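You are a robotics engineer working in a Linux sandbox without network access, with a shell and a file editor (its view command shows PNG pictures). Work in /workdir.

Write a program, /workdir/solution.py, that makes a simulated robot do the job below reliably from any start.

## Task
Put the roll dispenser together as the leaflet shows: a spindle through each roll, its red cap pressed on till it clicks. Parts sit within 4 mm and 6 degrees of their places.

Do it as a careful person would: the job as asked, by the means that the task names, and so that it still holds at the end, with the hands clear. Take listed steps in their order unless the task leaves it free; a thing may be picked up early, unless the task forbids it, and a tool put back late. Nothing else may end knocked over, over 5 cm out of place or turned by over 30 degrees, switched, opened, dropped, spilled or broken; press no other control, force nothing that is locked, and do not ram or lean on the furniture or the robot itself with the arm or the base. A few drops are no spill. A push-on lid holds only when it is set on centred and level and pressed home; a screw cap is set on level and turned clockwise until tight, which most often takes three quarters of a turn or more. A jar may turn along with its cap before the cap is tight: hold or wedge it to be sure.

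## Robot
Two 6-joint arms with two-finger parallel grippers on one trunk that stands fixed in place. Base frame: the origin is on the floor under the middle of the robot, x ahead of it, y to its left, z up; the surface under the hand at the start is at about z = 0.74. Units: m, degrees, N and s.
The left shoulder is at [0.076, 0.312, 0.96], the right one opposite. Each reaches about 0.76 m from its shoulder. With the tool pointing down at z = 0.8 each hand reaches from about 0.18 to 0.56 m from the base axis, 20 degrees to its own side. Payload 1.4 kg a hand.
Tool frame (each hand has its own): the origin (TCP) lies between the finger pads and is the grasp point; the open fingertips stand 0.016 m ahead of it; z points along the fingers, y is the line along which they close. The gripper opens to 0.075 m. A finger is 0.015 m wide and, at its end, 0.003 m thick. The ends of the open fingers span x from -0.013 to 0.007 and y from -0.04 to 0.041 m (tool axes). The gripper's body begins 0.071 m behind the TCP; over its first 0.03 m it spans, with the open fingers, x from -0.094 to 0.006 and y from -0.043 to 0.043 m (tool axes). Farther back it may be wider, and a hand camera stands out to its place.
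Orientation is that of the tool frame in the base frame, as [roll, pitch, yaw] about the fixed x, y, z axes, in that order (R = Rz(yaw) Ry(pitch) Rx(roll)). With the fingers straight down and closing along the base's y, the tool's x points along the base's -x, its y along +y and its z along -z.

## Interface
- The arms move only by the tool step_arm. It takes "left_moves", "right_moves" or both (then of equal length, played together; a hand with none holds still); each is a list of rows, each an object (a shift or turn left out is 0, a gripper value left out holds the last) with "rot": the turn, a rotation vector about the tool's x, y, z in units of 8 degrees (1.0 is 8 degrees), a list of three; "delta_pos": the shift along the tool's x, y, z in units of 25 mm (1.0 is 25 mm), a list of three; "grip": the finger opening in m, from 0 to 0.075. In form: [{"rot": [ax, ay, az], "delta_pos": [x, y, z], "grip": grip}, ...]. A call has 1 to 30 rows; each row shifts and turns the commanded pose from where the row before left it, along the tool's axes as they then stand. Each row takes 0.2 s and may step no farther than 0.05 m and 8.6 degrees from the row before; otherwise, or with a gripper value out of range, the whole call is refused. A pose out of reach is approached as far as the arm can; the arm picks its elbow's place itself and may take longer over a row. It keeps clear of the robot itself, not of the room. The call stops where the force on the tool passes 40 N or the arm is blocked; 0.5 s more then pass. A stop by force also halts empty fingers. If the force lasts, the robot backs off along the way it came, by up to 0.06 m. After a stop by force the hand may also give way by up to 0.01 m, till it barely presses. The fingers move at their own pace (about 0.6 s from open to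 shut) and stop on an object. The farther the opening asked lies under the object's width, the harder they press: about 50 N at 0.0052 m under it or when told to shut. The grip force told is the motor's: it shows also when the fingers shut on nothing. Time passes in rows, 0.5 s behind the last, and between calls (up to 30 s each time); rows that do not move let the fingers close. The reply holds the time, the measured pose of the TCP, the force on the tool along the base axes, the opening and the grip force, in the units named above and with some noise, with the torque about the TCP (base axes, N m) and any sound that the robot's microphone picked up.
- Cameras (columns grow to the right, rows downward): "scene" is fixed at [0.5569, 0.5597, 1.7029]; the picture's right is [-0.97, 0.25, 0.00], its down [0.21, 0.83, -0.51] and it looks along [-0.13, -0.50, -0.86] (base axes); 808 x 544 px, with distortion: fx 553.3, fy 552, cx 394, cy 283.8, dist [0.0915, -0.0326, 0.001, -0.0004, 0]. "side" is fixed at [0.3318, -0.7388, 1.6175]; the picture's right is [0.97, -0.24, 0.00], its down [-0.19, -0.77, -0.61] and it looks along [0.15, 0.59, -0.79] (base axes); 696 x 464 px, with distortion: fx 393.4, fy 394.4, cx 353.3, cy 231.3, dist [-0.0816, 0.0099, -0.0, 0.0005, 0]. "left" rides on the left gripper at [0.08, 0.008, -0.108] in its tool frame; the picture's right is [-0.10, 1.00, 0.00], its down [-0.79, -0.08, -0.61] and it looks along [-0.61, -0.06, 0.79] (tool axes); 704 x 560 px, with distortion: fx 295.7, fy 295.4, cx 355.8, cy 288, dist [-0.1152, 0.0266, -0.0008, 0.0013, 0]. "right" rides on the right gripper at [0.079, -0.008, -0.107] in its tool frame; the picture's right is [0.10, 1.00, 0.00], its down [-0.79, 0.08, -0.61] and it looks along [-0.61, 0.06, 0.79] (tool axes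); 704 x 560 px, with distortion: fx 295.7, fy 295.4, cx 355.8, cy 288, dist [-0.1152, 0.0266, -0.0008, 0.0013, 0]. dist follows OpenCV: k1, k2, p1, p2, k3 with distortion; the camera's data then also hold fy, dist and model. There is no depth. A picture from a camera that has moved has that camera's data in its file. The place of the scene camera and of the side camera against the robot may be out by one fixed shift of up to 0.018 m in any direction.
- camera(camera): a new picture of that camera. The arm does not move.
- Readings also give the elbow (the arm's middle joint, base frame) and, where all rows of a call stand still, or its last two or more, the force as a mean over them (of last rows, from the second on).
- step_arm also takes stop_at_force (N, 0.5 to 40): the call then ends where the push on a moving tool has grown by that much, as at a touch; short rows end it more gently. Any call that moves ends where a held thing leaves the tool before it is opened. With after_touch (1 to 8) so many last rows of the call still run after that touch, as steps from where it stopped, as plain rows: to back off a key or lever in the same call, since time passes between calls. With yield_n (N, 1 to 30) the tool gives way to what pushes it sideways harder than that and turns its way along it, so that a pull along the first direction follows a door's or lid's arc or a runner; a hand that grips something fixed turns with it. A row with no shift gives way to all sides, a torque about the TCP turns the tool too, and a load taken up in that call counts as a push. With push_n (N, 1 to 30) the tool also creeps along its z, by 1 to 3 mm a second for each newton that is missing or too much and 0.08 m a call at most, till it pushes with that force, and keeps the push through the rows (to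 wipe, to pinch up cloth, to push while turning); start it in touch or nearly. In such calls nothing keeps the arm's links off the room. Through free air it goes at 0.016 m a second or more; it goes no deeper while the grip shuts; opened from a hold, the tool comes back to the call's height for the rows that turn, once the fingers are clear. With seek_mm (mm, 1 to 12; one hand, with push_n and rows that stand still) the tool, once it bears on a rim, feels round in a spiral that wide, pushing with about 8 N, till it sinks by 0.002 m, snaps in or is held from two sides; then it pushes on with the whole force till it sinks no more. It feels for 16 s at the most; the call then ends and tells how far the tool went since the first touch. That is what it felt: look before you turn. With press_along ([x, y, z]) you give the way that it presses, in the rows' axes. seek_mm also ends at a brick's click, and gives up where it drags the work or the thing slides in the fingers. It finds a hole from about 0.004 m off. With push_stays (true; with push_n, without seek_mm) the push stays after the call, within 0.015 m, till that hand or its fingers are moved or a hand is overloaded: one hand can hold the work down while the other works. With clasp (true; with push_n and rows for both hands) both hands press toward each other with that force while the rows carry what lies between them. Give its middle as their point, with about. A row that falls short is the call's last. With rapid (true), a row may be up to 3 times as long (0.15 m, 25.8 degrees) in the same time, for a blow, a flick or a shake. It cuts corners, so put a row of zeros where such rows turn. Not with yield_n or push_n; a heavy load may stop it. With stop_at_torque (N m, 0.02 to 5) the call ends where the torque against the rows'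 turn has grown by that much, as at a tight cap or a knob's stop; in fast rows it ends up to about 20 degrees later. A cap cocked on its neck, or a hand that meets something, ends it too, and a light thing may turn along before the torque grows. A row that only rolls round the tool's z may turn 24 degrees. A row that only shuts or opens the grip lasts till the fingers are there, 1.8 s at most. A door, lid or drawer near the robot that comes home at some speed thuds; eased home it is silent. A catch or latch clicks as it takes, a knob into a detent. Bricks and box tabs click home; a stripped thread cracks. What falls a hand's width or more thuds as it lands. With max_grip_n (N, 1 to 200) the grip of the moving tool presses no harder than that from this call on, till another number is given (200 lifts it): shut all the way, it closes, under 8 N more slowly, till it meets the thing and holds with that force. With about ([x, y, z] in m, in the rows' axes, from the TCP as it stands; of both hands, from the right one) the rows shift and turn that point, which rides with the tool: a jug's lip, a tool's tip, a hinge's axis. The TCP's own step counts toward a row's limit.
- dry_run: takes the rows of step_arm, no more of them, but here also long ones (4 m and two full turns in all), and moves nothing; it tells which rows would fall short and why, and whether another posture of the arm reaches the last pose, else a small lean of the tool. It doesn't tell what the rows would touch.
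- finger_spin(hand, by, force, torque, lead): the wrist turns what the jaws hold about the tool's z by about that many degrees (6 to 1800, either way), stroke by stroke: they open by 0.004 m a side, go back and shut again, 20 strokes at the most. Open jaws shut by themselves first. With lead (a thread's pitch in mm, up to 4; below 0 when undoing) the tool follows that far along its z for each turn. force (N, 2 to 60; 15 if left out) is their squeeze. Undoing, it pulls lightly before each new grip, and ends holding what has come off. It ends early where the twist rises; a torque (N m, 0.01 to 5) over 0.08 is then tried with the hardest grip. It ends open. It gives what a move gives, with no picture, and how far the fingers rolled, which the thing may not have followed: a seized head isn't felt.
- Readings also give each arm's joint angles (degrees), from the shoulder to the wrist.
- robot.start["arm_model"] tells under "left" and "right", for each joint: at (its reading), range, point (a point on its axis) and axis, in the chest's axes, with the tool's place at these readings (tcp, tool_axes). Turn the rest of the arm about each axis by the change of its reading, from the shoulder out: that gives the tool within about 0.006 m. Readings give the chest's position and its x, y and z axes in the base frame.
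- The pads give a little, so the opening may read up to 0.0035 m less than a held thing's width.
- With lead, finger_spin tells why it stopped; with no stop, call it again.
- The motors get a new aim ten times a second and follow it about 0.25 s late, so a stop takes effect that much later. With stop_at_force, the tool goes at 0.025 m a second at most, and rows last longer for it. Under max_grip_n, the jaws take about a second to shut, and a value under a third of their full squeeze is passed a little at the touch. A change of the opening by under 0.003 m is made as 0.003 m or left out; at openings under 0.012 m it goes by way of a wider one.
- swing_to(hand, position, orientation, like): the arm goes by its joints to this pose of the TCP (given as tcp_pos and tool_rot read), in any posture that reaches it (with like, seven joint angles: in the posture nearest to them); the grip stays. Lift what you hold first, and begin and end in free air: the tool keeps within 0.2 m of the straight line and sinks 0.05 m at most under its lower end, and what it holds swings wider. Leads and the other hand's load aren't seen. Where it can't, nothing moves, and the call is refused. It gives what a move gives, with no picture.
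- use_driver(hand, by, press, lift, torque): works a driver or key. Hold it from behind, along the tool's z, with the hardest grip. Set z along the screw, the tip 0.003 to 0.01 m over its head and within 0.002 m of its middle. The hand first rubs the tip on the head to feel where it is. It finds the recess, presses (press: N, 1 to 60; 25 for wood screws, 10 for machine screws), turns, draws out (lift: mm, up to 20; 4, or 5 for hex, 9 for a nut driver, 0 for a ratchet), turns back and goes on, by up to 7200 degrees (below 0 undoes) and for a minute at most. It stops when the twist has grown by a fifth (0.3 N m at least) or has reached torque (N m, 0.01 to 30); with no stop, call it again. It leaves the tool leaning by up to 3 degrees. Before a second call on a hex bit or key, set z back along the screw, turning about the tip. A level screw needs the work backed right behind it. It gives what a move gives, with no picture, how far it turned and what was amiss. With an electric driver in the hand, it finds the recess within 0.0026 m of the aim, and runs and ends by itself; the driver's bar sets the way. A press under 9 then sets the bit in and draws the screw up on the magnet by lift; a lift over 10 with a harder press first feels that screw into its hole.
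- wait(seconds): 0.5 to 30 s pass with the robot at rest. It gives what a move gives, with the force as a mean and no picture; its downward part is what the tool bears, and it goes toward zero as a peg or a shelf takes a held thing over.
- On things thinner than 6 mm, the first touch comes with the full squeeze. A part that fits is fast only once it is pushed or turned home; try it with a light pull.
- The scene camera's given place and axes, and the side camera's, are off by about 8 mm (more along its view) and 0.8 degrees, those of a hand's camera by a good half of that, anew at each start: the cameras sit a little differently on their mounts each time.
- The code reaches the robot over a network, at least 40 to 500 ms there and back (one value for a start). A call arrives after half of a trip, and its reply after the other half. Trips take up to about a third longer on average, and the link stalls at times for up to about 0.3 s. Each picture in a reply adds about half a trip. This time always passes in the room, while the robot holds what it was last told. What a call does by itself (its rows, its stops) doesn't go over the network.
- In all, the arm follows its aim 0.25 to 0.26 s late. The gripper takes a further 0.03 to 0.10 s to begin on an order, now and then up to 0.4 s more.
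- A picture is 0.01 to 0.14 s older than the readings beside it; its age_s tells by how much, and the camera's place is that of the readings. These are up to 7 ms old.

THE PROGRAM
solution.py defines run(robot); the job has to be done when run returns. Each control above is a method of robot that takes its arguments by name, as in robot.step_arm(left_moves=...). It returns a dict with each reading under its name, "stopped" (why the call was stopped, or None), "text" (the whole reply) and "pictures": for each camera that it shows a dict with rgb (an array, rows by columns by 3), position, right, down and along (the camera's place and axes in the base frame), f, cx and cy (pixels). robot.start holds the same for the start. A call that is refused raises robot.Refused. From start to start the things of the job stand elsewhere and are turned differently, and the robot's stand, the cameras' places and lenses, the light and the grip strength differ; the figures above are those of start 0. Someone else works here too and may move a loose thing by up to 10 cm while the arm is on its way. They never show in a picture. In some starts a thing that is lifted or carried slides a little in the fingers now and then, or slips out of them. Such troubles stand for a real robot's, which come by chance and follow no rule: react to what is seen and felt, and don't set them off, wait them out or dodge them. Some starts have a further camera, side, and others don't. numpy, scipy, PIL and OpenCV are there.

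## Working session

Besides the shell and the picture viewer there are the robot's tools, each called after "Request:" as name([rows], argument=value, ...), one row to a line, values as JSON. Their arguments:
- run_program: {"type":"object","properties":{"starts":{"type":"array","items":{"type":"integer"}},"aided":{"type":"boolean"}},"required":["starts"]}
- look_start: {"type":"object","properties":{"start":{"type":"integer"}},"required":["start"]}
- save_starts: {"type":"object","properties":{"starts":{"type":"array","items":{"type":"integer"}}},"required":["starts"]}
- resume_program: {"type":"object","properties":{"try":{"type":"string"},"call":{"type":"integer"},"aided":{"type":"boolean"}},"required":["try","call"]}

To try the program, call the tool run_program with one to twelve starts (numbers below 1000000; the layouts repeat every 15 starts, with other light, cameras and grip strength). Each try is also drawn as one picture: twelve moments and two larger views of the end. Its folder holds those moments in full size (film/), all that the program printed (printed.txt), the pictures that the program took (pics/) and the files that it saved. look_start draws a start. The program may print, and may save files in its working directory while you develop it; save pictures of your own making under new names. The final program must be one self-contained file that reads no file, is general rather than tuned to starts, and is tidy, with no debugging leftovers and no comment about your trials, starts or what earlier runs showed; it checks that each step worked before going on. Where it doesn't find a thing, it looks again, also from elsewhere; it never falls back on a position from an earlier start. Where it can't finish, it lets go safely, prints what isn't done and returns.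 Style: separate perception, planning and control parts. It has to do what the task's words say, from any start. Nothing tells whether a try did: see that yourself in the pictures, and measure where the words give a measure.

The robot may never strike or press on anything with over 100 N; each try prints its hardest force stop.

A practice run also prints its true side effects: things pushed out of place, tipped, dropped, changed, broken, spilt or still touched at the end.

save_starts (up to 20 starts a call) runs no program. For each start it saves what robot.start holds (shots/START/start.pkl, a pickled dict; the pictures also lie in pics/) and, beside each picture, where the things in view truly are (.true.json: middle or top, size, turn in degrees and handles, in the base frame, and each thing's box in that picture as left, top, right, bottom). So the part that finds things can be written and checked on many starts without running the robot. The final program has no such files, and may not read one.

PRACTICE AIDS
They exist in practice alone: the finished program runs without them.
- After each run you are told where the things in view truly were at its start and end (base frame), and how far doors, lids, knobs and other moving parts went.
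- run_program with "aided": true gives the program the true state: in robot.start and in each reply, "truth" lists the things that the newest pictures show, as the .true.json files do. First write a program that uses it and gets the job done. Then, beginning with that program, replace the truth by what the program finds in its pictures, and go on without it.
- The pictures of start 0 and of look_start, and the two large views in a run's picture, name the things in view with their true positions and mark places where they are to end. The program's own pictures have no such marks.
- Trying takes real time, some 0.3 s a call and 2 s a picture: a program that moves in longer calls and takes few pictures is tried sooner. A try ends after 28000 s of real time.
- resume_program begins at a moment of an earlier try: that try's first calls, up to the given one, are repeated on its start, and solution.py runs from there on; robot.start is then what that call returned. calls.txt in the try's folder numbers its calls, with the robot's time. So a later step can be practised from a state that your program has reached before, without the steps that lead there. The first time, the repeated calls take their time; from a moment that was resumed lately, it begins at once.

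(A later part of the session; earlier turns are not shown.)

```bash
cd /workdir && cat src/k_job.py src/l_run.py
```

```text
# ======================================================================================
# The job
# ======================================================================================
MOST_STEPS, MOST_FAILURES = 70, 6
FRAME_SHARE = 7.5
PRESSES, HARD_PRESSES = (4, 8, 12, 16, 19, 22, 25, 28), (32, 36, 40)
SPINDLE_ENDS = ((-SPINDLE_HALF, 0, 0), (KNOB_FACE, 0, 0))
BAR_HOLES = ((-0.09, 0, 0), (0.09, 0, 0))
# The bar is a little higher than it is wide, which the jaws' opening shows.
BAR_ON_ITS_SIDE = 0.0204
Step = namedtuple('Step', 'title work')


class Job(Handler):
    """Does the leaflet's steps in their order, always the first one that isn't done."""

    def __init__(self, robot):
        super().__init__(robot)
        self.site, self.adjusted = None, dict.fromkeys(ROLLS + SPINDLES, 0)

    def open_steps(self):
        belief = self.belief
        lost = [name for name in ('frame', *belief.fallen) if not belief.knows(name)]
        steps = [Step(f'finding the {name}', functools.partial(self.find, name)) for name in lost]
        if not self.frame_is_placed():
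            steps.append(Step('setting up the frame', self.place_frame))
        for cradle, name in enumerate(ROLLS):
            if not belief.seated([name], cradle):
                steps.append(Step(f'laying in the {name}', functools.partial(self.seat_roll, cradle)))
            elif abs(belief.local[name][0, 3]) > 2.5 * MM and self.adjusted[name] < 3:
                steps.append(Step(f'centring the {name}', functools.partial(self.adjust, name, cradle, 0.0)))
            spindle = belief.seated(SPINDLES, cradle)
            if spindle and belief.local[spindle][0, 3] > SPINDLE_HOME + 3 * MM and self.adjusted[spindle] < 3:
                steps.append(Step(f'pushing {spindle} home', functools.partial(self.adjust, spindle, cradle, SPINDLE_STOP)))
        for names, work in ((SPINDLES, self.fit_spindle), (CAPS, self.fit_cap)):
            steps += [Step(f'fitting {name}', work) for name in names[3 - len(self.open_cradles(names)):]]
        if belief.parent.get('bar') != 'frame':
            steps.append(Step('fitting the guide bar', self.fit_bar))
        return steps

    def open_cradles(self, names):
        return [cradle for cradle in range(3) if not self.belief.seated(names, cradle)]

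    def unfitted(self, names):
        """Those of the things that aren't in the frame yet; it looks for one if it knows of none."""
        names = [name for name in names if self.belief.parent.get(name) != 'frame']
        if not names:
            raise Trouble('a part sits in the wrong place on the frame')
        if not any(map(self.belief.knows, names)):
            self.find(names[0])
        return [name for name in names if self.belief.knows(name)]

    def run(self):
        failures, checked = Counter(), False
        self.attempt(self.begin)
        for _ in range(MOST_STEPS):
            steps = self.open_steps()
            step = steps[0] if steps else Step('the last look', self.inspect)
            if checked and not steps or failures[step.title] >= MOST_FAILURES:
                break
            worked = self.attempt(step.work)
            if not worked:
                failures[step.title] += 1
                self.clear_hands()
                self.attempt(self.take_stock)
            checked = worked and not steps
        self.clear_hands()
        left = [step.title for step in self.open_steps()]
        print('Not done: ' + ', '.join(left) if left else 'The dispenser is put together.')

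    @staticmethod
    def attempt(work, *arguments):
        """Returns whether the work went through; no fault may end the program with the hands in the work."""
        try:
            work(*arguments)
            return True
        except Exception as trouble:
            print(f'Setback: {trouble}')
            return False

    def begin(self):
        for camera in (*self.fixed_cameras, *HANDS):
            picture = self.robot.start['pictures'][camera]
            self.eyes.see(camera, picture, self.arms.reading(camera) if camera in HANDS else None)
        self.look_from_afar()
        self.survey()
        self.look_from_afar()
        self.need('frame', 'rest', *ROLLS, 'bar', *CAPS)

    def inspect(self):
        self.look_over(self.belief.pose('frame')[:3, 3])
        self.look_from_afar()

    def take_stock(self):
        """After a setback; whatever has fallen then needs a near look."""
        for camera in self.fixed_cameras:
            self.look(camera)
        for name in self.belief.fallen:
            self.belief.forget(name)

    def clear_hands(self):
        """Lays down what the hands hold and takes them out of the way, as far as that works."""
        for action, hand in itertools.product((self.empty_hand, self.park), HANDS):
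            self.attempt(action, hand)

    def empty_hand(self, hand):
        belief, name = self.belief, self.belief.load(hand)
        self.arms.exert({hand: NO_PUSH})
        if name and name != 'frame' and belief.knows('frame'):
            try:
                return self.lay_down(hand, spot_station(belief, name, [belief.pose('frame')]))
            except Trouble:
                name = belief.load(hand)
        if name:
            self.set_down_here(hand, name)
        if name or belief.pose(hand)[2, 3] < TABLE + 0.075:
            self.let_go(hand, float(np.clip(belief.opening[hand] + 0.012, 0.042, OPEN)))
        return None

    def set_down_here(self, hand, name):
        """Lowers the load till it touches what is under it."""
        belief, start = self.belief, self.belief.pose(hand)
        drop = belief.pose(name)[2, 3] - stance(name)[2, 3]
        belief.let_fall(name)
        for depth in np.arange(0.01, drop + 0.01, 0.01):
            self.arms.line(hand, shifted(start, EZ * -min(depth, drop)), speed=0.05)
            if self.arms.miss(hand, shifted(start, EZ * -min(depth, drop))) > 5 * MM:
                break

    def in_frame(self, name):
        return self.belief.relative(name, 'frame')[0]

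    def fix_to_frame(self, name, place):
        self.belief.put(name, 'frame', place, spread((2.5, 1, 1), 0.6))

    def line_up(self, hand, place, camera, points, sag=0.0):
        """Brings the load, which may sag in the fingers by some degrees, to a place on the frame by sight."""
        belief, checked = self.belief, False
        for _ in range(4):
            self.go(hand, self.tool_at(hand, place), beside_other=camera != hand)
            load = belief.load(hand)
            belief.loosen(load, grip_play(belief.local[load], np.array([1, 0.1, 0.5]) * sag, np.array([0.1, 1, 0.25]) * sag))
            if not self.look(camera, ['frame']) & {'frame', *belief.children('frame')} and not checked:
                self.find('frame')
                checked = True
            self.need('frame')
            if self.load_miss(hand, place, points) < 0.008:
                return self.settle_load(hand, place, 1.5 * MM, points)
        raise Trouble(f'the {belief.load(hand)} does not line up with the frame')

    def tool_at(self, hand, place):
        return self.tool_for(hand, self.belief.pose('frame') @ place)

    def load_miss(self, hand, place, points=((0, 0, 0),)):
        """How far the worst of these points of the load is from where the place on the frame would have it."""
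        return norm(apply(self.in_frame(self.belief.load(hand)), points) - apply(place, points), axis=1).max()

    def settle_load(self, hand, place, tolerance, points=((0, 0, 0),)):
        held = apply(self.belief.local[self.belief.load(hand)], points)
        self.arms.settle(hand, self.tool_at(hand, place), tolerance, held)

    def feel_for(self, hand, across, is_in):
        """Rubs a load that bears on a rim round in ever wider circles, till it is in."""
        for radius in (2.5 * MM, 4.5 * MM):
            if not is_in():
                tool, angles = self.belief.pose(hand), np.arange(13) * np.pi / 6
                circle = np.c_[np.cos(angles), np.sin(angles)] @ self.belief.pose('frame')[:3, across].T * radius
                self.arms.line(hand, *(shifted(tool, shift) for shift in circle), tool, speed=0.025)

    def route_on_frame(self, hand, station):
        return inverse(self.belief.pose('frame')) @ self.route(hand, station)

    # ---- the frame ----
    def frame_is_placed(self):
        if self.site is None or not self.belief.knows('frame'):
            return False
        twist = twist_between(self.site, self.belief.pose('frame'))
        return bool(self.belief.children('frame')) or norm(twist[:2]) < 0.03 and abs(twist[5]) < 8 * DEG

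    def place_frame(self):
        """Brings the frame nearer to its site, or shifts a thing that is in its way."""
        belief = self.belief
        if self.site is None:
            self.site = belief.pose('frame') if belief.children('frame') else choose_site(belief)
            return
        slide = plan_slide(belief, self.site)
        if slide.in_the_way:
            self.shift(slide.in_the_way[0], slide.way)
            return
        hand = self.take('frame', *FITTING['frame'], lambda: [slide_station(plan_slide(belief, self.site))])
        slide = plan_slide(belief, self.site)
        grasp = hand and belief.relative(hand, 'frame')[0]
        choice = hand and not slide.in_the_way and keep_grasp(belief, hand, grasp, [slide_station(slide)])
        if not choice:
            self.site = None
            raise Trouble('the frame cannot be slid to its site')
        self.slide_frame(hand, slide_station(slide).places[choice.picks[0], ::-1])

    def slide_frame(self, hand, way):
        """The hand bears most of the weight, while the far edge stays on the table."""
        belief, arms = self.belief, self.arms
        belief.grasped('frame', hand)
        local = belief.local['frame']
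        tools = way @ inverse(local)
        arms.exert({hand: Push(EZ * FRAME_SHARE, local[:3, 3] * (0, 0.55, 0))})
        arms.line(hand, *shifted(tools, EZ * 0.003), speed=0.06)
        arms.settle(hand, shifted(tools[-1], EZ * 0.003), 4 * MM, TOOL_POINTS)
        arms.exert({hand: NO_PUSH})
        arms.line(hand, flat_pose(0, 0, tools[-1, 2, 3] - belief.pose(hand)[2, 3], 0) @ belief.pose(hand), ease=True)
        belief.laid_down('frame')
        self.let_go(hand, HOLDS['frame'].opening)
        self.confirm(hand, 'frame')

    # ---- the rolls ----
    def seat_roll(self, cradle):
        belief, arms, name = self.belief, self.arms, ROLLS[cradle]

        def station():
            return seat_station(belief, name, on_axis(cradle, up=0.002))
        hand = self.fetch(name, lambda: [station()])
        seat, above = self.route_on_frame(hand, station())
        self.line_up(hand, above, hand, ((-0.1, 0, 0), (0.1, 0, 0)))
        for height, speed in ((0.022, 0.06), (0.008, 0.05), (-0.002, 0.04)):
            arms.line(hand, self.tool_at(hand, shifted(seat, EZ * height)), speed=speed)
            if self.load_miss(hand, shifted(seat, EZ * height), ((-0.1, 0, 0), (0.1, 0, 0))) > 9 * MM:
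                arms.line(hand, self.tool_at(hand, above))
                raise Trouble(f'the {name} does not go down into its cradle')
        self.leave(hand, name, cradle)

    def leave(self, hand, name, cradle):
        """Lets go of a roll or a spindle that lies in its cradle."""
        x = self.in_frame(name)[0, 3]
        self.fix_to_frame(name, on_axis(cradle, x if name in ROLLS else max(x, SPINDLE_STOP)))
        self.let_go(hand, 0.053 if name in ROLLS else 0.042)
        self.confirm(hand, name)

    def confirm(self, hand, name):
        """Makes sure by a look that a part stayed where it was left."""
        if name not in self.look(hand, [name]):
            self.find(name)

    def adjust(self, name, cradle, x):
        """Moves a roll or a spindle along its cradle."""
        belief = self.belief
        self.adjusted[name] += 1
        hand = self.take(name, *FITTING[name], lambda: [])
        if hand:
            way = belief.pose('frame')[:3, 0] * (x - belief.local[name][0, 3])
            belief.grasped(name, hand)
            tool = shifted(belief.pose(hand), way + EZ * 0.5 * MM)
            self.arms.line(hand, tool, speed=0.02)
            self.arms.settle(hand, tool, 1 * MM if name in ROLLS else 2 * MM)
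            self.leave(hand, name, cradle)

    # ---- the spindles ----
    def choose_part(self, names, station):
        """The part and the cradle that go together most easily; where none do, it makes room."""
        belief = self.belief
        for _ in range(4):
            parts = self.unfitted(names)
            pairs = list(itertools.product(parts, self.open_cradles(names)))
            choices = [choose_grasp(belief, *FITTING[name], [pick_station(belief, name), station(belief, name, cradle)])
                       for name, cradle in pairs]
            if any(choices):
                return min(zip(choices, pairs), key=lambda entry: entry[0].cost if entry[0] else np.inf)[1]
            frame = belief.pose('frame')
            blocking = [name for name in loose_things(belief) + belief.children('rest') if in_lanes(belief, frame, name)]
            targets = [station(belief, parts[0], cradle) for cradle in self.open_cradles(names)]
            targets = [target for target in targets if choose_grasp(belief, *FITTING[parts[0]], [target])]
            if targets:
                self.shift(parts[0], [frame], targets[:1])
            elif blocking:
                self.shift(blocking[0], [frame])
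        raise Trouble(f'the {names[0].split()[0]}s cannot be brought to the frame')

    def fit_spindle(self):
        belief = self.belief
        name, cradle = self.choose_part(SPINDLES, lane_station)
        self.fetch(name, lambda: [lane_station(belief, name, cradle)])
        for aside in (0, 15, -15, 0):
            lane, through = Lane(*self.route_on_frame('right', lane_station(belief, name, cradle))), False
            self.aim_spindle(lane, aside)
            try:
                through = self.enter(lane) and self.push_home(lane)
            finally:
                if not through and belief.load('right'):
                    self.draw_out(lane)
            if through:
                belief.loosen(ROLLS[cradle], spread((3, 0, 0), 0))
                return self.leave('right', name, cradle)
        raise Trouble('the spindle does not go through its roll')

    def aim_spindle(self, lane, aside):
        """The left hand's camera finds the tip in two views: one from the caps' side, and one across that."""
        def rays(azimuths, tilts):
            return downward(heading(self.belief.pose('frame')) + np.array(azimuths) * DEG, tilts)
        if not (self.watch_tip(lane, rays((aside - 10, aside, aside + 10), (48, 55, 62)))
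                or self.watch_tip(lane, rays(range(-40, 41, 20), (40, 50, 60, 68)))):
            raise Trouble('the left hand finds no place to watch from')
        self.line_up('right', lane.raised, 'left', SPINDLE_ENDS, sag=4)
        first = unit(apply(self.belief.pose(self.belief.load('right')), SPINDLE_ENDS[0]) - self.belief.pose('camera left')[:3, 3])
        others = rays(range(-90, 91, 15), (12, 24, 36, 48))
        if self.watch_tip(lane, others[others @ first < np.cos(27 * DEG)]):
            self.line_up('right', lane.raised, 'left', SPINDLE_ENDS)

    def watch_tip(self, lane, rays):
        """Returns whether the left hand found a view along one of the rays, clear of the right hand's way."""
        belief = self.belief
        targets = apply(belief.pose('frame'), [*apply(lane.raised, SPINDLE_ENDS), *lattice((0, WALL), CRADLES, [AXIS_HEIGHT])])
        tools = [self.tool_at('right', place) for place in (lane.home, lane.before_far_slot, lane.deep, lane.midway, lane.raised)]
        postures = belief.joints_for('right', [*tools, backed(tools[0], HOVER), belief.pose('right')])[0]
        view = plan_view(belief, ['left'], targets, rays, (0.22, 0.26, 0.3), postures)
        if view:
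            self.go(*view, OPEN, beside_other=True)
        return view is not None

    def slide(self, place, speed=0.025):
        """Moves the spindle; returns whether it got there. Where its tip bumps, the hand lags and nods."""
        try:
            self.arms.line('right', self.tool_at('right', place), speed=speed)
        except Crowded:
            self.park('left')
            self.arms.line('right', self.tool_at('right', place), speed=speed)
        tip, knob = apply(self.in_frame(self.belief.load('right')), SPINDLE_ENDS) - apply(place, SPINDLE_ENDS)
        return knob[0] < 4.5 * MM and abs(tip[1]) < 8 * MM and tip[2] > -8 * MM

    def enter(self, lane):
        """Returns whether the tip went through the near wall and along the roll's core."""
        self.slide(lane.start, 0.05)
        self.settle_load('right', lane.start, 1.5 * MM, SPINDLE_ENDS)
        return (all(map(self.slide, (lane.in_slot, lane.sunk, lane.at_core, lane.entered)))
                and all(self.slide(place, 0.06) for place in (lane.midway, lane.deep, lane.before_far_slot)))

    def push_home(self, lane):
        """Returns whether the tip found the far slot; where it bumps, it backs off and aims a little aside."""
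        for aside, up in ((0, 0), (0, 4), (3.5, 2), (-3.5, 2), (0, 8), (0, -4)):
            before, *steps = (with_tip_moved(place, np.array([0, aside, up]) * MM) for place in lane[3:0:-1])
            self.settle_load('right', before, 2 * MM, SPINDLE_ENDS)
            if all(map(self.slide, steps)):
                self.slide(shifted(lane.home, EX * (SPINDLE_STOP - SPINDLE_HOME - 0.002)))
                return True
            self.arms.line('right', self.tool_at('right', lane.before_far_slot), speed=0.04, ease=True)
            self.look('left')
        return False

    def draw_out(self, lane):
        x = self.in_frame(self.belief.load('right'))[0, 3]
        places = [place for place in lane[:-2] if place[0, 3] > x] + [lane.start, lane.raised]
        self.arms.line('right', *(self.tool_at('right', place) for place in places), speed=0.06, ease=True)

    # ---- the caps ----
    def fit_cap(self):
        belief = self.belief
        for name in self.unfitted(CAPS):
            self.tell_mouth(name)
        name, cradle = self.choose_part(CAPS, cap_station)
        spindle = belief.seated(SPINDLES, cradle)
        self.fetch(name, lambda: [cap_station(belief, name, cradle)])
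        if self.in_frame(name)[0, 3] > CAP_START:
            self.go('left', self.tool_at('left', self.route_on_frame('left', cap_station(belief, name, cradle))[-1]))
        self.hold_knob(spindle)
        clicked = self.press_cap(name, cradle, spindle)
        self.let_go('right', 0.042)
        if not clicked:
            belief.mouth_votes[name] = 0.0
            raise Trouble('the cap does not click on')
        self.confirm('left', name)

    def hold_knob(self, spindle):
        """The right hand holds the spindle against the push."""
        belief = self.belief

        def plan(last):
            stations = [pick_station(belief, spindle)]
            return choose_grasp(belief, ['right'], KNOB_GRASPS, stations) or choose_grasp(belief, ['right'], KNOB_GRASPS, stations, True)
        ready = self.approach(spindle, plan)
        if ready is None:
            raise Trouble('the right hand cannot reach the knob')
        self.close_in(*ready, spindle)
        belief.loosen(spindle, spread((1, 0.7, 0.7), 0.3))

    def press_cap(self, name, cradle, spindle):
        """Returns whether the cap clicked on; the left hand has then let go of it."""
        belief, arms = self.belief, self.arms
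        home, start, above = self.route_on_frame('left', cap_station(belief, name, cradle))
        self.go('left', self.tool_at('left', above), beside_other=True)
        for aside, up in ((0, 0), (0, 0), (0, 3), (0, -3), (3, 0), (-3, 0)):
            arms.line('left', self.tool_at('left', start), speed=0.05, ease=True)
            self.look('left')
            x = self.in_frame(spindle)[0, 3]
            tip = on_axis(cradle, x - SPINDLE_HALF)[:3, 3] + np.array([0, aside, up]) * MM
            near, on = (pose(tip + EX * way, home[:3, :3]) for way in (-CAP_HALF - 0.006, -0.001))
            arms.line('left', self.tool_at('left', near), speed=0.03)
            self.settle_load('left', near, 0.8 * MM)
            if self.push_on(name, on):
                self.fix_to_frame(name, on_axis(cradle, x + CAP_HOME - SPINDLE_HOME))
                self.let_go('left', 0.042)
                return True
        arms.line('left', self.tool_at('left', start), self.tool_at('left', above), speed=0.05, ease=True)
        return False

    def push_on(self, name, place):
        """Slides the cap onto the tip and presses ever harder; returns whether it clicked."""
        belief, arms = self.belief, self.arms
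        clicks, knob, axis = arms.clicks, belief.pose('right')[:3, 3], belief.pose('frame')[:3, 0]

        def shortfall():
            return place[0, 3] - self.in_frame(name)[0, 3] + (belief.pose('right')[:3, 3] - knob) @ axis

        def pushes(force):
            return {'left': Push(axis * force, belief.local[name][:3, 3]), 'right': Push(-axis * force, np.zeros(3))}
        arms.line('left', self.tool_at('left', place), speed=0.02)
        self.feel_for('left', [1, 2], lambda: shortfall() < 4.5 * MM)
        if shortfall() > 6.5 * MM:
            return False
        hardest = max((force for force in HARD_PRESSES if arms.have_room(pushes(force))), default=HARD_PRESSES[0])
        for force in [force for force in PRESSES if arms.can_keep(pushes(force))] + [hardest]:
            if arms.clicks > clicks or arms.exert(pushes(force), sharply=force == hardest):
                break
        arms.exert(dict.fromkeys(HANDS, NO_PUSH))
        return arms.clicks > clicks

    # ---- the guide bar ----
    def fit_bar(self):
        belief, arms = self.belief, self.arms
        hand = self.fetch('bar', lambda: [seat_station(belief, 'bar', BAR_SEAT)])
        if belief.opening[hand] > BAR_ON_ITS_SIDE:
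            self.lay_down(hand, tipping_station(belief, 'bar'))
            raise Trouble('the guide bar lay on its side')
        seat, above = self.route_on_frame(hand, seat_station(belief, 'bar', BAR_SEAT))
        self.line_up(hand, above, hand, BAR_HOLES)

        def height():
            return apply(self.in_frame('bar'), BAR_HOLES)[:, 2].max() - seat[2, 3]
        for x, y in ((0, 0), (0, 0), (3, 0), (-3, 0), (0, 3), (0, -3)):
            near, over, on = (shifted(seat, np.array([x, y, z]) * MM) for z in (26, 21, 5))
            arms.line(hand, self.tool_at(hand, near), speed=0.05, ease=True)
            self.look(hand)
            arms.line(hand, self.tool_at(hand, over), speed=0.03)
            self.settle_load(hand, over, 0.8 * MM, BAR_HOLES)
            arms.line(hand, self.tool_at(hand, on), speed=0.025)
            self.feel_for(hand, [0, 1], lambda: height() < 10.5 * MM)
            if height() < 10.5 * MM:
                arms.line(hand, shifted(belief.pose(hand), EZ * -(height() + 0.002)), speed=0.025)
                self.look(hand)
                if height() < 7 * MM:
                    self.fix_to_frame('bar', BAR_SEAT)
                    self.let_go(hand, 0.026)
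                    return self.confirm(hand, 'bar')
        arms.line(hand, self.tool_at(hand, above), ease=True)
        raise Trouble('the guide bar does not go onto its pegs')
def run(robot):
    Job(robot).run()
```

```bash
cd /workdir && cat src/x_dev.py src/y_drop.py build.py fall.sh; ls; ls runs
```

```text
import pickle, time, os, traceback
np.set_printoptions(precision=1, suppress=True, linewidth=200)
TW = np.array([MM]*3+[DEG]*3)
KIND={'dispenser frame':['frame'],'spindle rest':['rest'],'food bag refill':['green roll'],'cling film refill':['white roll'],'baking paper refill':['brown roll'],'guide bar':['bar'],'spindle':list(SPINDLES),'end cap':list(CAPS)}
TRACE = open('trace.txt', 'w')
def say(*a):
    print(*a, file=TRACE, flush=True)
class Recorder:
    def __init__(self, robot):
        self.robot, self.start, self.Refused, self.calls = robot, robot.start, robot.Refused, 0
        self.file = open('log.pkl', 'wb'); pickle.dump(('start', {}, robot.start), self.file); self.truth = robot.start.get('truth')
    def __getattr__(self, name):
        def call(**kw):
            r = getattr(self.robot, name)(**kw); self.calls += 1
            pickle.dump((name, kw, r), self.file); self.file.flush()
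            if name == 'camera': self.truth = r.get('truth')
            return r
        return call
def short(n): return n.replace('spindle ', 's').replace(' roll', '').replace('ap ', '')
def compare(B, TR, names=THINGS):
    out = []
    for n in names:
        if not B.knows(n): out.append(short(n)+':-'); continue
        T = B.pose(n); c = [t for t in TR or [] if n in KIND.get(t['name'], []) and 'centre' in t]
        if not c: out.append('%s:(%d,%d,%d/%d)' % (short(n), *(T[:3, 3]/MM).round(), round(heading(T)/DEG))); continue
        t = min(c, key=lambda t: norm(t['centre'][:2]-T[:2, 3])); yaw = t['yaw']-(90 if n in SPINDLES+CAPS else 0)
        d = (apply(T, (0, 0, .029 if n == 'frame' else .012 if n == 'rest' else 0))-t['centre'])/MM
        out.append('%s:%d,%d,%d/%d' % (short(n), *d.round(), round(wrap(heading(T)/DEG-yaw, 180 if n in ROLLS+('bar', 'rest') else 360))))
    return ' '.join(out)
def stack():
    return [f.name for f in traceback.extract_stack() if f.filename.endswith('solution.py') or f.filename == '<string>']
class DevArms(Arms):
    drop = None   # rows of carrying left till the load is let fall
    def play(self, aims, grips=None, **options):
        try:
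            hand = next(iter(aims)); load = self.belief.load(hand)
            if self.drop is not None and load and load != 'frame' and len(aims) == 1 and not grips and not norm(self.push[hand].force):
                own = aims[hand]
                if self.drop >= len(own): self.drop -= len(own)
                else:
                    k = self.drop; self.drop = None
                    if k > 27: super().play({hand: own[:k - 5]}); own = own[k - 5:]; k = 5
                    rows = self.rows(hand, own[:k + 2]); rows[k]['grip'] = min(OPEN, self.belief.opening[hand] + 0.016)
                    self.take(self.robot.step_arm(**{hand + '_moves': rows})); self.aim[hand] = self.belief.read_joints[hand]
                    self.take(self.robot.wait(seconds=0.5))
                    say('DROP', load, 'at', (self.belief.pose(load)[:3, 3] / MM).round())
                    self.belief.opening[hand] = 0.0
                    self.check_loads()
            return super().play(aims, grips, **options)
        finally:
            r, B = self.reply, self.belief
            for h in aims:
                load = B.load(h); rel = ''
                if load and load != 'frame' and B.knows('frame'):
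                    T = B.relative(load, 'frame')[0]
                    if norm(T[:3, 3]) < 0.32:
                        rel = 'on frame %s %s' % (apply(T, (-.133, 0, 0) if load in SPINDLES else (-.09, 0, 0) if load not in CAPS else (0, 0, 0))/MM, apply(T, (.111, 0, 0))/MM if load in SPINDLES else apply(T, (.09, 0, 0))/MM if load not in CAPS else T[:3, 0]/DEG)
                say('  %d t%.0f %s %s n%d at%s F%s w%.1f lead%s push%.0f' % (self.robot.calls, r['time'], '>'.join([f.name for f in traceback.extract_stack()][-4:-1]), h[0].upper(), len(aims[h]), (B.pose(h)[:3, 3]/MM).round().astype(int), np.round(r[h+'_wrist_force']).astype(int), r[h+'_width']/MM, np.round(self.spare_lead(h)/DEG).astype(int), norm(self.push[h].force)), rel, r['stopped'] or '', r.get('heard') or '')
class DevJob(Job):
    def __init__(self, robot):
        super().__init__(Recorder(robot))
        self.arms = DevArms(self.robot, self.belief)
        self.steps_run = 0
    def state(self):
        return ({k: v for k, v in self.belief.__dict__.items() if k != 'shapes'}, {k: v for k, v in self.eyes.__dict__.items() if k != 'belief'},
                {'aim': self.arms.aim, 'push': {h: tuple(p) for h, p in self.arms.push.items()}}, {k: v for k, v in self.__dict__.items() if k not in ('robot', 'belief', 'eyes', 'arms') and not callable(v)})
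    def load(self, path):
        b, e, a, j = pickle.load(open(path, 'rb')); self.belief.__dict__.update(b); self.eyes.__dict__.update(e); self.arms.aim = a['aim']; self.__dict__.update(j)
        self.begin = lambda: None
    def look(self, camera, wanted=()):
        picture = self.robot.camera(camera=camera)['pictures'][camera]
        pickle.dump(self.state()+(wanted,), open('pre%d.pkl' % self.robot.calls, 'wb'))
        before, t = set(self.belief.known()), time.process_time()
        seen = self.eyes.see(camera, picture, self.arms.reading(camera) if camera in HANDS else None, wanted)
        B = self.belief; lost = [n for n in before if not B.knows(n)]
        say('%d LOOK %s by %s %.1fs' % (self.robot.calls, camera, traceback.extract_stack()[-2].name, time.process_time()-t), compare(B, self.robot.truth, [n for n in THINGS if n in seen and n != 'leaflet']),
            *(['MISSED', n] for n in wanted if n not in seen), *(['LOST', n] for n in lost))
        return seen
    def attempt(self, work, *a):
        try:
            work(*a); return True
        except Exception as trouble:
            say('TROUBLE', repr(trouble), [f.name for f in traceback.extract_tb(trouble.__traceback__)]); print('Setback', repr(trouble), 'call', self.robot.calls)
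            if not isinstance(trouble, Trouble): say(traceback.format_exc())
            self.troubles = getattr(self, 'troubles', 0) + 1
            if self.troubles > MOST_TROUBLES: raise Enough(str(trouble))
            return False
def traced(name):
    def method(self, *a, **k):
        pickle.dump(self.state(), open('step%d.pkl' % self.robot.calls, 'wb'))
        say('==== %s%s after call %d t%.0f' % (name, a, self.robot.calls, self.arms.reply['time']))
        return getattr(Job, name)(self, *a, **k)
    return method
for _name in ('look_for_fallen', 'place_frame', 'seat_roll', 'adjust', 'fit_spindle', 'fit_cap', 'fit_bar', 'inspect'):
    setattr(DevJob, _name, traced(_name))
RESUME, MOST_TROUBLES = None, 9
class Enough(Exception): pass
def run(robot):
    job = DevJob(robot)
    if RESUME: job.load(RESUME)
    try: job.run()
    except Exception: traceback.print_exc(limit=-5); say(traceback.format_exc())
    say('END', job.robot.calls, compare(job.belief, job.robot.truth))
    for n in job.belief.children('frame'): say('   ', n, job.belief.local[n][:3, 3]/MM)
def _lift(self, hand, name, height=0.06):
    if not hasattr(self, 'plan_drops'):
        seed = int(self.robot.start['pictures']['scene']['f'] * 10)
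        self.rng = np.random.default_rng(seed)
        self.plan_drops = [ROLLS[self.rng.integers(3)], SPINDLES[self.rng.integers(3)], CAPS[self.rng.integers(3)], 'bar']
        if self.rng.random() < 0.5: self.plan_drops.append(ROLLS[self.rng.integers(3)])
    if name in self.plan_drops:
        self.plan_drops.remove(name); self.arms.drop = int(self.rng.integers(1, 22))
    Job.lift(self, hand, name, height)
DevJob.lift = _lift
MOST_TROUBLES = 14
import sys,glob
files=sorted(glob.glob('/workdir/src/[a-w]_*.py'))+['/workdir/src/'+a for a in sys.argv[1:]]
open('/workdir/solution.py','w').write('\n\n'.join(open(f).read().strip('\n')+'\n' for f in files))
compile(open('/workdir/solution.py').read(),'solution.py','exec')
#!/bin/bash
# usage: fall.sh [jitter]
j=${1:-0}
(python3 fake.py 0 0.$j 2.$j 4.$j 6.$j 8.$j 10.$j 12.$j > f0.txt 2>&1 ) & python3 fake.py 0 1.$j 3.$j 5.$j 7.$j 9.$j 11.$j 13.$j 14.$j > f1.txt 2>&1; wait; grep -hv "put together" f0.txt f1.txt | cut -c1-330 | uniq -c
a.txt
a2.txt
b.txt
b2.txt
build.py
c1.txt
c2.txt
crop.py
dev.py
e1.py
e2.py
e3.py
ed.py
ends_012_start32.pkl
ends_012_start33.pkl
f0.txt
f1.txt
fake.py
fall.sh
fallen
finger.pkl
fit4b.pkl
fj1.txt
lg.py
mont.py
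mount2.pkl
o0.txt
o1.txt
old
pics
recA.txt
recB.txt
res_012_start32.pkl
res_012_start33.pkl
rl.py
runs
seq.pkl
shots
solution.py
sp.pkl
src
start0
t1.py
t10.py
t11.py
t12.py
t13.py
t14.py
t15.py
t16.py
t17.py
t18.py
t19.py
t2.py
t20.py
t21.py
t22.py
t23.py
t24.py
t25.py
t26.py
t27.py
t28.py
t29.py
t3.py
t30.py
t31.py
t32.py
t33.py
t34.py
t35.py
t36.py
t37.py
t38.py
t39.py
t4.py
t40.py
t41.py
t42.py
t43.py
t44.py
t45.py
t46.py
t47.py
t48.py
t49.py
t5.py
t50.py
t51.py
t6.py
t7.py
t8.py
t9.py
top.py
tops.pkl
tr.py
v
zoom.py
002_start4
003_start4
004_start2
005_start7
006_start7
007_start7
008_start13
009_start13
010_start13
010_start7
011_start15
011_start16
011_start17
011_start18
011_start19
011_start20
011_start23
011_start25
012_start30
012_start32
012_start33
012_start35
012_start36
012_start40
013_start32
014_start32
015_start31
015_start38
015_start41
015_start42
015_start44
015_start55
016_start45
016_start47
016_start51
016_start52
016_start54
016_start58
017_start31
018_start61
018_start64
018_start67
018_start68
018_start69
018_start73
```

```bash
cd /workdir && grep -n "====\|TROUBLE\|END" runs/018_start67/trace.txt | cut -c1-200; echo; awk '$1>=395 && $1<=470' runs/018_start67/trace.txt | cut -c1-190 | head -100
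```

```text
17:==== place_frame() after call 16 t40
18:==== place_frame() after call 16 t40
34:==== place_frame() after call 31 t75
50:==== seat_roll(0,) after call 46 t100
67:==== seat_roll(1,) after call 62 t123
88:==== seat_roll(2,) after call 82 t157
105:==== fit_spindle() after call 98 t186
141:==== adjust('brown roll', 2, 0.0) after call 133 t234
152:==== fit_spindle() after call 143 t252
186:==== adjust('white roll', 1, 0.0) after call 176 t307
200:==== fit_spindle() after call 189 t328
232:==== adjust('green roll', 0, 0.0) after call 220 t374
243:==== fit_cap() after call 230 t396
284:==== fit_cap() after call 263 t443
318:==== fit_cap() after call 292 t482
368:TROUBLE Trouble('the caps cannot be brought to the frame') ['attempt', 'method', 'fit_cap', 'choose_part']
375:==== fit_cap() after call 347 t579
433:TROUBLE Trouble('the caps cannot be brought to the frame') ['attempt', 'method', 'fit_cap', 'choose_part']
439:==== fit_cap() after call 409 t686
493:==== fit_bar() after call 457 t761
545:==== inspect() after call 508 t835
554:END 516 leaflet:(725,-68,741/-79) frame:5,-4,0/-1 rest:2,-6,0/0 green:5,-5,0/-1 white:6,-5,0/0 brown:5,-4,1/0 bar:4,-4,0/0 s1:4,-4,1/-1 s2:5,-4,1/179 s3:5,-5,1/179 c1:6,-4,-2/-1 c2:7,-5,-2/-1 c3:5

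395 LOOK left by look_at 0.4s c1:10,-5,0/-1
  396 t666 hook>go>travel L n4 at[631 374 823] F[-5 -2  0] w75.0 lead[ 0  0  0  0 -1  0] push0   
397 LOOK left by hook 0.4s c1:10,-5,0/-1
  398 t669 shift>hook>grip L n1 at[632 373 822] F[-1  1 -1] w0.0 lead[0 0 0 0 0 0] push0   
  399 t671 shift>hook>line L n7 at[653 381 762] F[-5 -1  1] w0.0 lead[ 0  0  1 -1  0  0] push0   
  400 t672 hook>settle>line L n1 at[654 381 762] F[ 4  1 -1] w0.0 lead[ 0 -1  1 -1  0  0] push0   
  401 t675 shift>hook>line L n15 at[580 360 762] F[ 3  1 -2] w0.0 lead[ 0  0  0 -1  0  0] push0   
  402 t676 shift>hook>line L n1 at[590 362 766] F[-2 -1  1] w0.0 lead[0 0 0 0 0 0] push0   
  403 t678 hook>back_off>line L n5 at[569 357 824] F[ 3  1 -1] w0.0 lead[ 0 -1  1  0  0  0] push0   
404 LOOK scene by <genexpr> 2.0s frame:6,-4,0/-1 rest:3,-6,0/0 green:6,-3,0/-1 white:6,-4,0/0 brown:6,-4,0/0 bar:1,-6,0/0 s1:5,-3,1/-1 s2:6,-3,1/179 s3:6,-4,1/179 c1:10,-5,0/-4
  405 t681 attempt>empty_hand>exert L n1 at[568 356 824] F[ 2  0 -1] w0.0 lead[ 0 -1  0  0  0  0] push0   
  406 t682 attempt>empty_hand>exert R n1 at[ 273 -416  974] F[0 0 0] w41.7 lead[0 0 0 0 0 0] push0   
  407 t686 attempt>park>travel L n16 at[270 418 971] F[-1 -1 -1] w0.0 lead[ 0  0  0 -1  0 -1] push0   
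408 LOOK scene by take_stock 1.5s frame:6,-4,0/-1 rest:3,-6,0/0 green:6,-3,0/-1 white:6,-4,0/0 brown:6,-4,0/0 bar:1,-6,0/0 s1:5,-3,1/-1 s2:6,-3,1/179 s3:6,-4,1/179 c1:9,-4,0/-3
409 LOOK side by take_stock 1.4s frame:6,-4,0/-1 rest:3,-6,0/0 green:6,-3,0/-1 white:6,-4,0/0 brown:6,-4,0/0 bar:1,-6,0/0 s1:5,-3,1/-1 s2:6,-3,0/179 s3:6,-4,1/179 c1:9,-4,0/-3
  410 t692 look_at>go>travel L n11 at[613 508 902] F[-4 -2  0] w74.6 lead[ 0  1 -1  0  0  0] push0   
411 LOOK left by look_at 1.9s frame:6,-4,0/-1 rest:3,-6,0/0 green:6,-4,0/-1 white:6,-4,0/0 brown:6,-4,0/0 bar:1,-5,-1/0 c1:9,-4,0/-1 c2:7,-3,0/-1
  412 t696 approach>go>travel L n6 at[604 448 829] F[-2  0  0] w43.5 lead[ 0  1 -1  0  0  0] push0   
413 LOOK left by approach 1.7s frame:6,-4,0/-1 green:6,-4,0/-1 white:6,-4,0/0 brown:6,-4,0/0 c1:9,-4,0/-1 c2:7,-3,0/-1 c3:6,-2,0/-1
  414 t700 take>close_in>line L n3 at[613 447 792] F[-1  1  0] w43.5 lead[ 0  0  1 -1  1  1] push0   
  415 t701 take>close_in>line L n3 at[617 445 761] F[-4  0  0] w43.5 lead[ 0 -1  2 -2  1  1] push0   
  416 t702 close_in>settle>line L n1 at[618 445 762] F[2 0 1] w43.5 lead[ 0 -1  1 -1  0  0] push0   
  417 t702 close_in>settle>line L n1 at[621 445 765] F[0 1 0] w43.5 lead[ 0 -1  3 -2  0  0] push0   
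  418 t703 close_in>settle>line L n1 at[619 444 762] F[-4  0  0] w43.5 lead[0 0 0 0 0 0] push0   
  419 t704 take>close_in>grip L n1 at[618 444 764] F[4 2 1] w26.7 lead[ 0  0  1 -1  0  0] push0   
  420 t706 shift>lift>line L n5 at[603 450 818] F[ 7  2 -1] w26.5 lead[0 0 0 0 0 0] push0   
  421 t708 lay_down>go>travel L n6 at[548 420 815] F[4 1 0] w26.5 lead[0 0 0 0 0 1] push0   
422 LOOK left by lay_down 1.7s frame:6,-4,0/-1 rest:3,-6,0/0 green:6,-4,0/-1 white:6,-5,0/0 bar:1,-5,-1/0 c1:9,-4,1/-5 c2:7,-4,0/-1
  423 t711 shift>lay_down>line L n3 at[546 420 780] F[-2 -1  1] w26.5 lead[ 0  1 -1  0  0  0] push0   
  424 t712 shift>lay_down>line L n3 at[547 421 762] F[-4 -1  4] w26.5 lead[ 0  0  0 -1  0  0] push0   
  425 t713 lay_down>let_go>grip L n1 at[548 422 761] F[-5 -1  1] w43.5 lead[ 0  0  1 -1  0  0] push0   
  426 t715 let_go>back_off>line L n5 at[540 422 824] F[ 4  1 -1] w43.5 lead[ 0  0 -1  1  0  0] push0   
427 LOOK left by lay_down 1.8s frame:6,-4,0/-1 rest:3,-6,0/0 green:5,-5,0/-1 white:6,-5,0/0 bar:1,-6,-1/0 c1:8,-4,0/-1 c2:6,-4,0/-1
  428 t719 approach>go>travel L n7 at[506 444 807] F[3 2 0] w43.5 lead[ 0  0  0 -1  0  0] push0   
429 LOOK left by approach 1.9s frame:6,-4,0/-1 green:5,-5,0/-1 c1:10,-4,-1/-1 c2:6,-4,-1/-1
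  430 t722 take>close_in>line L n3 at[530 434 783] F[0 0 2] w43.5 lead[ 0  0  0 -1  0  1] push0   
  431 t724 take>close_in>line L n3 at[546 423 759] F[-2  0  2] w43.5 lead[ 0  0  0 -1  1  1] push0   
  432 t724 close_in>settle>line L n1 at[546 425 758] F[-2 -2  1] w43.5 lead[ 0  0  0 -1  1  0] push0   
  433 t726 take>close_in>grip L n1 at[547 426 758] F[0 0 0] w27.0 lead[0 0 0 0 0 0] push0   
  434 t728 fetch>lift>line L n5 at[548 426 815] F[0 0 0] w27.0 lead[0 0 0 0 0 0] push0   
  435 t731 approach>go>travel R n14 at[476 -52 840] F[2 0 0] w44.7 lead[ 0  1 -2  1  0 -1] push0   
436 LOOK right by approach 2.0s frame:6,-4,0/-1 rest:3,-6,0/0 green:5,-4,0/-1 white:6,-4,0/0 brown:6,-4,0/0 bar:1,-6,-1/0 s1:5,-5,1/-1 s2:6,-4,1/179 s3:6,-5,1/179
  437 t735 hold_knob>close_in>line R n3 at[480 -39 809] F[ 0 -1  1] w44.7 lead[0 0 0 0 0 0] push0   
  438 t736 close_in>settle>line R n1 at[477 -37 808] F[-2 -1  0] w44.7 lead[0 0 1 0 0 0] push0   
  439 t737 hold_knob>close_in>line R n3 at[474 -24 783] F[-1 -1  1] w44.7 lead[0 0 0 0 0 0] push0   
  440 t738 hold_knob>close_in>grip R n1 at[473 -24 782] F[ 1 -1  2] w26.9 lead[0 0 0 0 0 0] push0   
  441 t740 press_cap>go>travel L n7 at[386 255 811] F[ 3  1 -2] w27.0 lead[0 0 0 0 0 0] push0 on frame [-153.1   13.7   66.1] [57.3  0.3 -0.5]  
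  442 t742 fit_cap>press_cap>line L n4 at[387 254 781] F[-2 -1  0] w27.0 lead[0 0 0 0 0 0] push0 on frame [-151.7   14.2   35.9] [57.3 -0.1 -0.3]  
443 LOOK left by press_cap 2.2s frame:6,-4,0/-1 c1:7,-5,-3/0 c2:7,-6,-3/-1 c3:6,-4,-3/-1
  444 t745 fit_cap>press_cap>line L n1 at[389 250 780] F[-2 -1  1] w27.0 lead[ 0  0  0 -1  0  1] push0 on frame [-145.6   15.7   35.4] [57.3 -0.5  0.6]  
  445 t746 settle_load>settle>line L n1 at[389 251 780] F[ 1  1 -1] w27.0 lead[0 0 0 0 1 0] push0 on frame [-146.4   16.2   35. ] [57.3  0.3  0.1]  
  446 t748 press_cap>push_on>line L n5 at[392 239 780] F[ 1  2 -1] w27.0 lead[ 0  0  0 -1 -1  1] push0 on frame [-134.6   15.1   34.9] [57.3  0.3 -1.3]  
  447 t749 push_on>feel_for>line L n5 at[394 238 780] F[ 1  1 -2] w27.0 lead[ 0  0  0 -1 -1  0] push0 on frame [-132.8   16.5   35.4] [57.3  0.3 -1. ]  
  448 t750 press_cap>push_on>exert L n2 at[396 230 784] F[1 3 0] w27.0 lead[0 0 0 0 2 0] push4 on frame [-124.6   16.7   39.5] [57.3 -0.5  1.3]  
  448 t750 press_cap>push_on>exert R n2 at[472 -22 782] F[ 1 -5  1] w26.9 lead[0 0 0 0 0 0] push4   
  449 t751 press_cap>push_on>exert L n2 at[397 229 785] F[-3  6 -2] w27.0 lead[1 0 0 0 2 0] push8 on frame [-123.5   16.4   40.2] [57.3 -0.7  1.4]  
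  449 t751 press_cap>push_on>exert R n2 at[472 -21 783] F[ 4 -9  0] w26.9 lead[0 0 0 0 0 0] push8   
  450 t752 press_cap>push_on>exert L n2 at[397 227 785] F[-4 12 -2] w27.0 lead[1 0 0 0 2 0] push12 on frame [-121.8   16.3   40.7] [57.3 -0.9  1.6]  
  450 t752 press_cap>push_on>exert R n2 at[471 -19 783] F[  5 -13   0] w26.9 lead[ 0  0  1  0 -1  0] push12   
  451 t753 press_cap>push_on>exert L n2 at[397 226 786] F[-3 14 -3] w27.0 lead[1 0 0 0 2 0] push16 on frame [-120.2   16.4   41.7] [57.3 -1.1  1.9]  snap
  451 t753 press_cap>push_on>exert R n2 at[470 -18 783] F[  1 -19   1] w26.9 lead[-1  0  1  0 -1  0] push16   snap
  452 t755 press_cap>push_on>exert L n6 at[396 231 784] F[ 3 -2 -1] w27.0 lead[0 0 0 0 1 0] push0 on frame [-125.7   16.9   39.5] [57.3 -0.1  0.9]  
  452 t755 press_cap>push_on>exert R n6 at[473 -24 782] F[-1 -2  3] w26.9 lead[0 0 1 0 0 0] push0   
  453 t756 press_cap>let_go>grip L n1 at[394 232 784] F[-1  0 -1] w42.0 lead[0 0 0 0 1 0] push0   
  454 t758 let_go>back_off>line L n5 at[380 269 832] F[ 0  0 -2] w42.0 lead[ 1  0  0  0  0 -1] push0   
  455 t759 fit_cap>let_go>grip R n1 at[473 -24 781] F[1 0 0] w41.8 lead[0 0 0 0 0 0] push0   
  456 t761 let_go>back_off>line R n5 at[482 -52 835] F[ 0  0 -1] w41.8 lead[ 0 -1  0  0  0  1] push0   
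457 LOOK left by confirm 2.2s frame:6,-5,0/-1 green:5,-4,0/-1 brown:5,-4,0/0 bar:1,-6,-1/0 c1:6,-4,-1/-1 c2:8,-7,-3/-1 c3:5,-6,-3/-1
  458 t767 approach>go>travel R n13 at[ 401 -441  821] F[ 2 -1 -1] w35.9 lead[0 0 0 0 0 1] push0   
459 LOOK right by approach 0.7s rest:2,-6,0/0 bar:1,-6,-1/0
  460 t769 take>close_in>line R n3 at[ 414 -444  793] F[-1  0  0] w35.9 lead[0 0 0 0 0 1] push0   
  461 t770 take>close_in>line R n3 at[ 422 -446  762] F[-2  1  1] w35.9 lead[0 0 0 0 0 0] push0   
  462 t771 close_in>settle>line R n1 at[ 424 -445  762] F[-1  0  1] w35.9 lead[0 0 0 0 0 0] push0   
  463 t772 close_in>settle>line R n1 at[ 422 -445  760] F[ 1 -1  0] w35.9 lead[0 0 0 0 0 0] push0   
  464 t773 close_in>settle>line R n1 at[ 423 -445  761] F[ 0 -1  0] w35.9 lead[0 0 0 0 0 0] push0   
  465 t774 take>close_in>grip R n1 at[ 424 -444  761] F[ 0  0 -1] w19.0 lead[0 0 0 0 0 0] push0   
  466 t775 fetch>lift>line R n5 at[ 422 -444  820] F[ 0  1 -2] w19.2 lead[ 0 -1  0  0  0  0] push0   
  467 t778 go>park>travel L n11 at[273 419 970] F[ 0  0 -1] w42.0 lead[ 0 -1  1 -1  0  1] push0   
  468 t782 line_up>go>travel R n17 at[338  69 830] F[-3 -3  0] w19.2 lead[0 0 0 0 0 0] push0 on frame [-90.3 -85.8  79.2] [ 89.7 -87.   77.5]  
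469 LOOK right by line_up 2.4s frame:6,-5,0/-1 green:5,-5,0/-1 white:5,-4,0/0 brown:5,-4,0/0 bar:4,-1,1/0
  470 t786 settle_load>settle>line R n1 at[335  65 825] F[2 2 0] w19.2 lead[ 0 -1  1  0  0  0] push0 on frame [-89.8 -90.6  71.8] [ 90.2 -90.5  73. ]  
```

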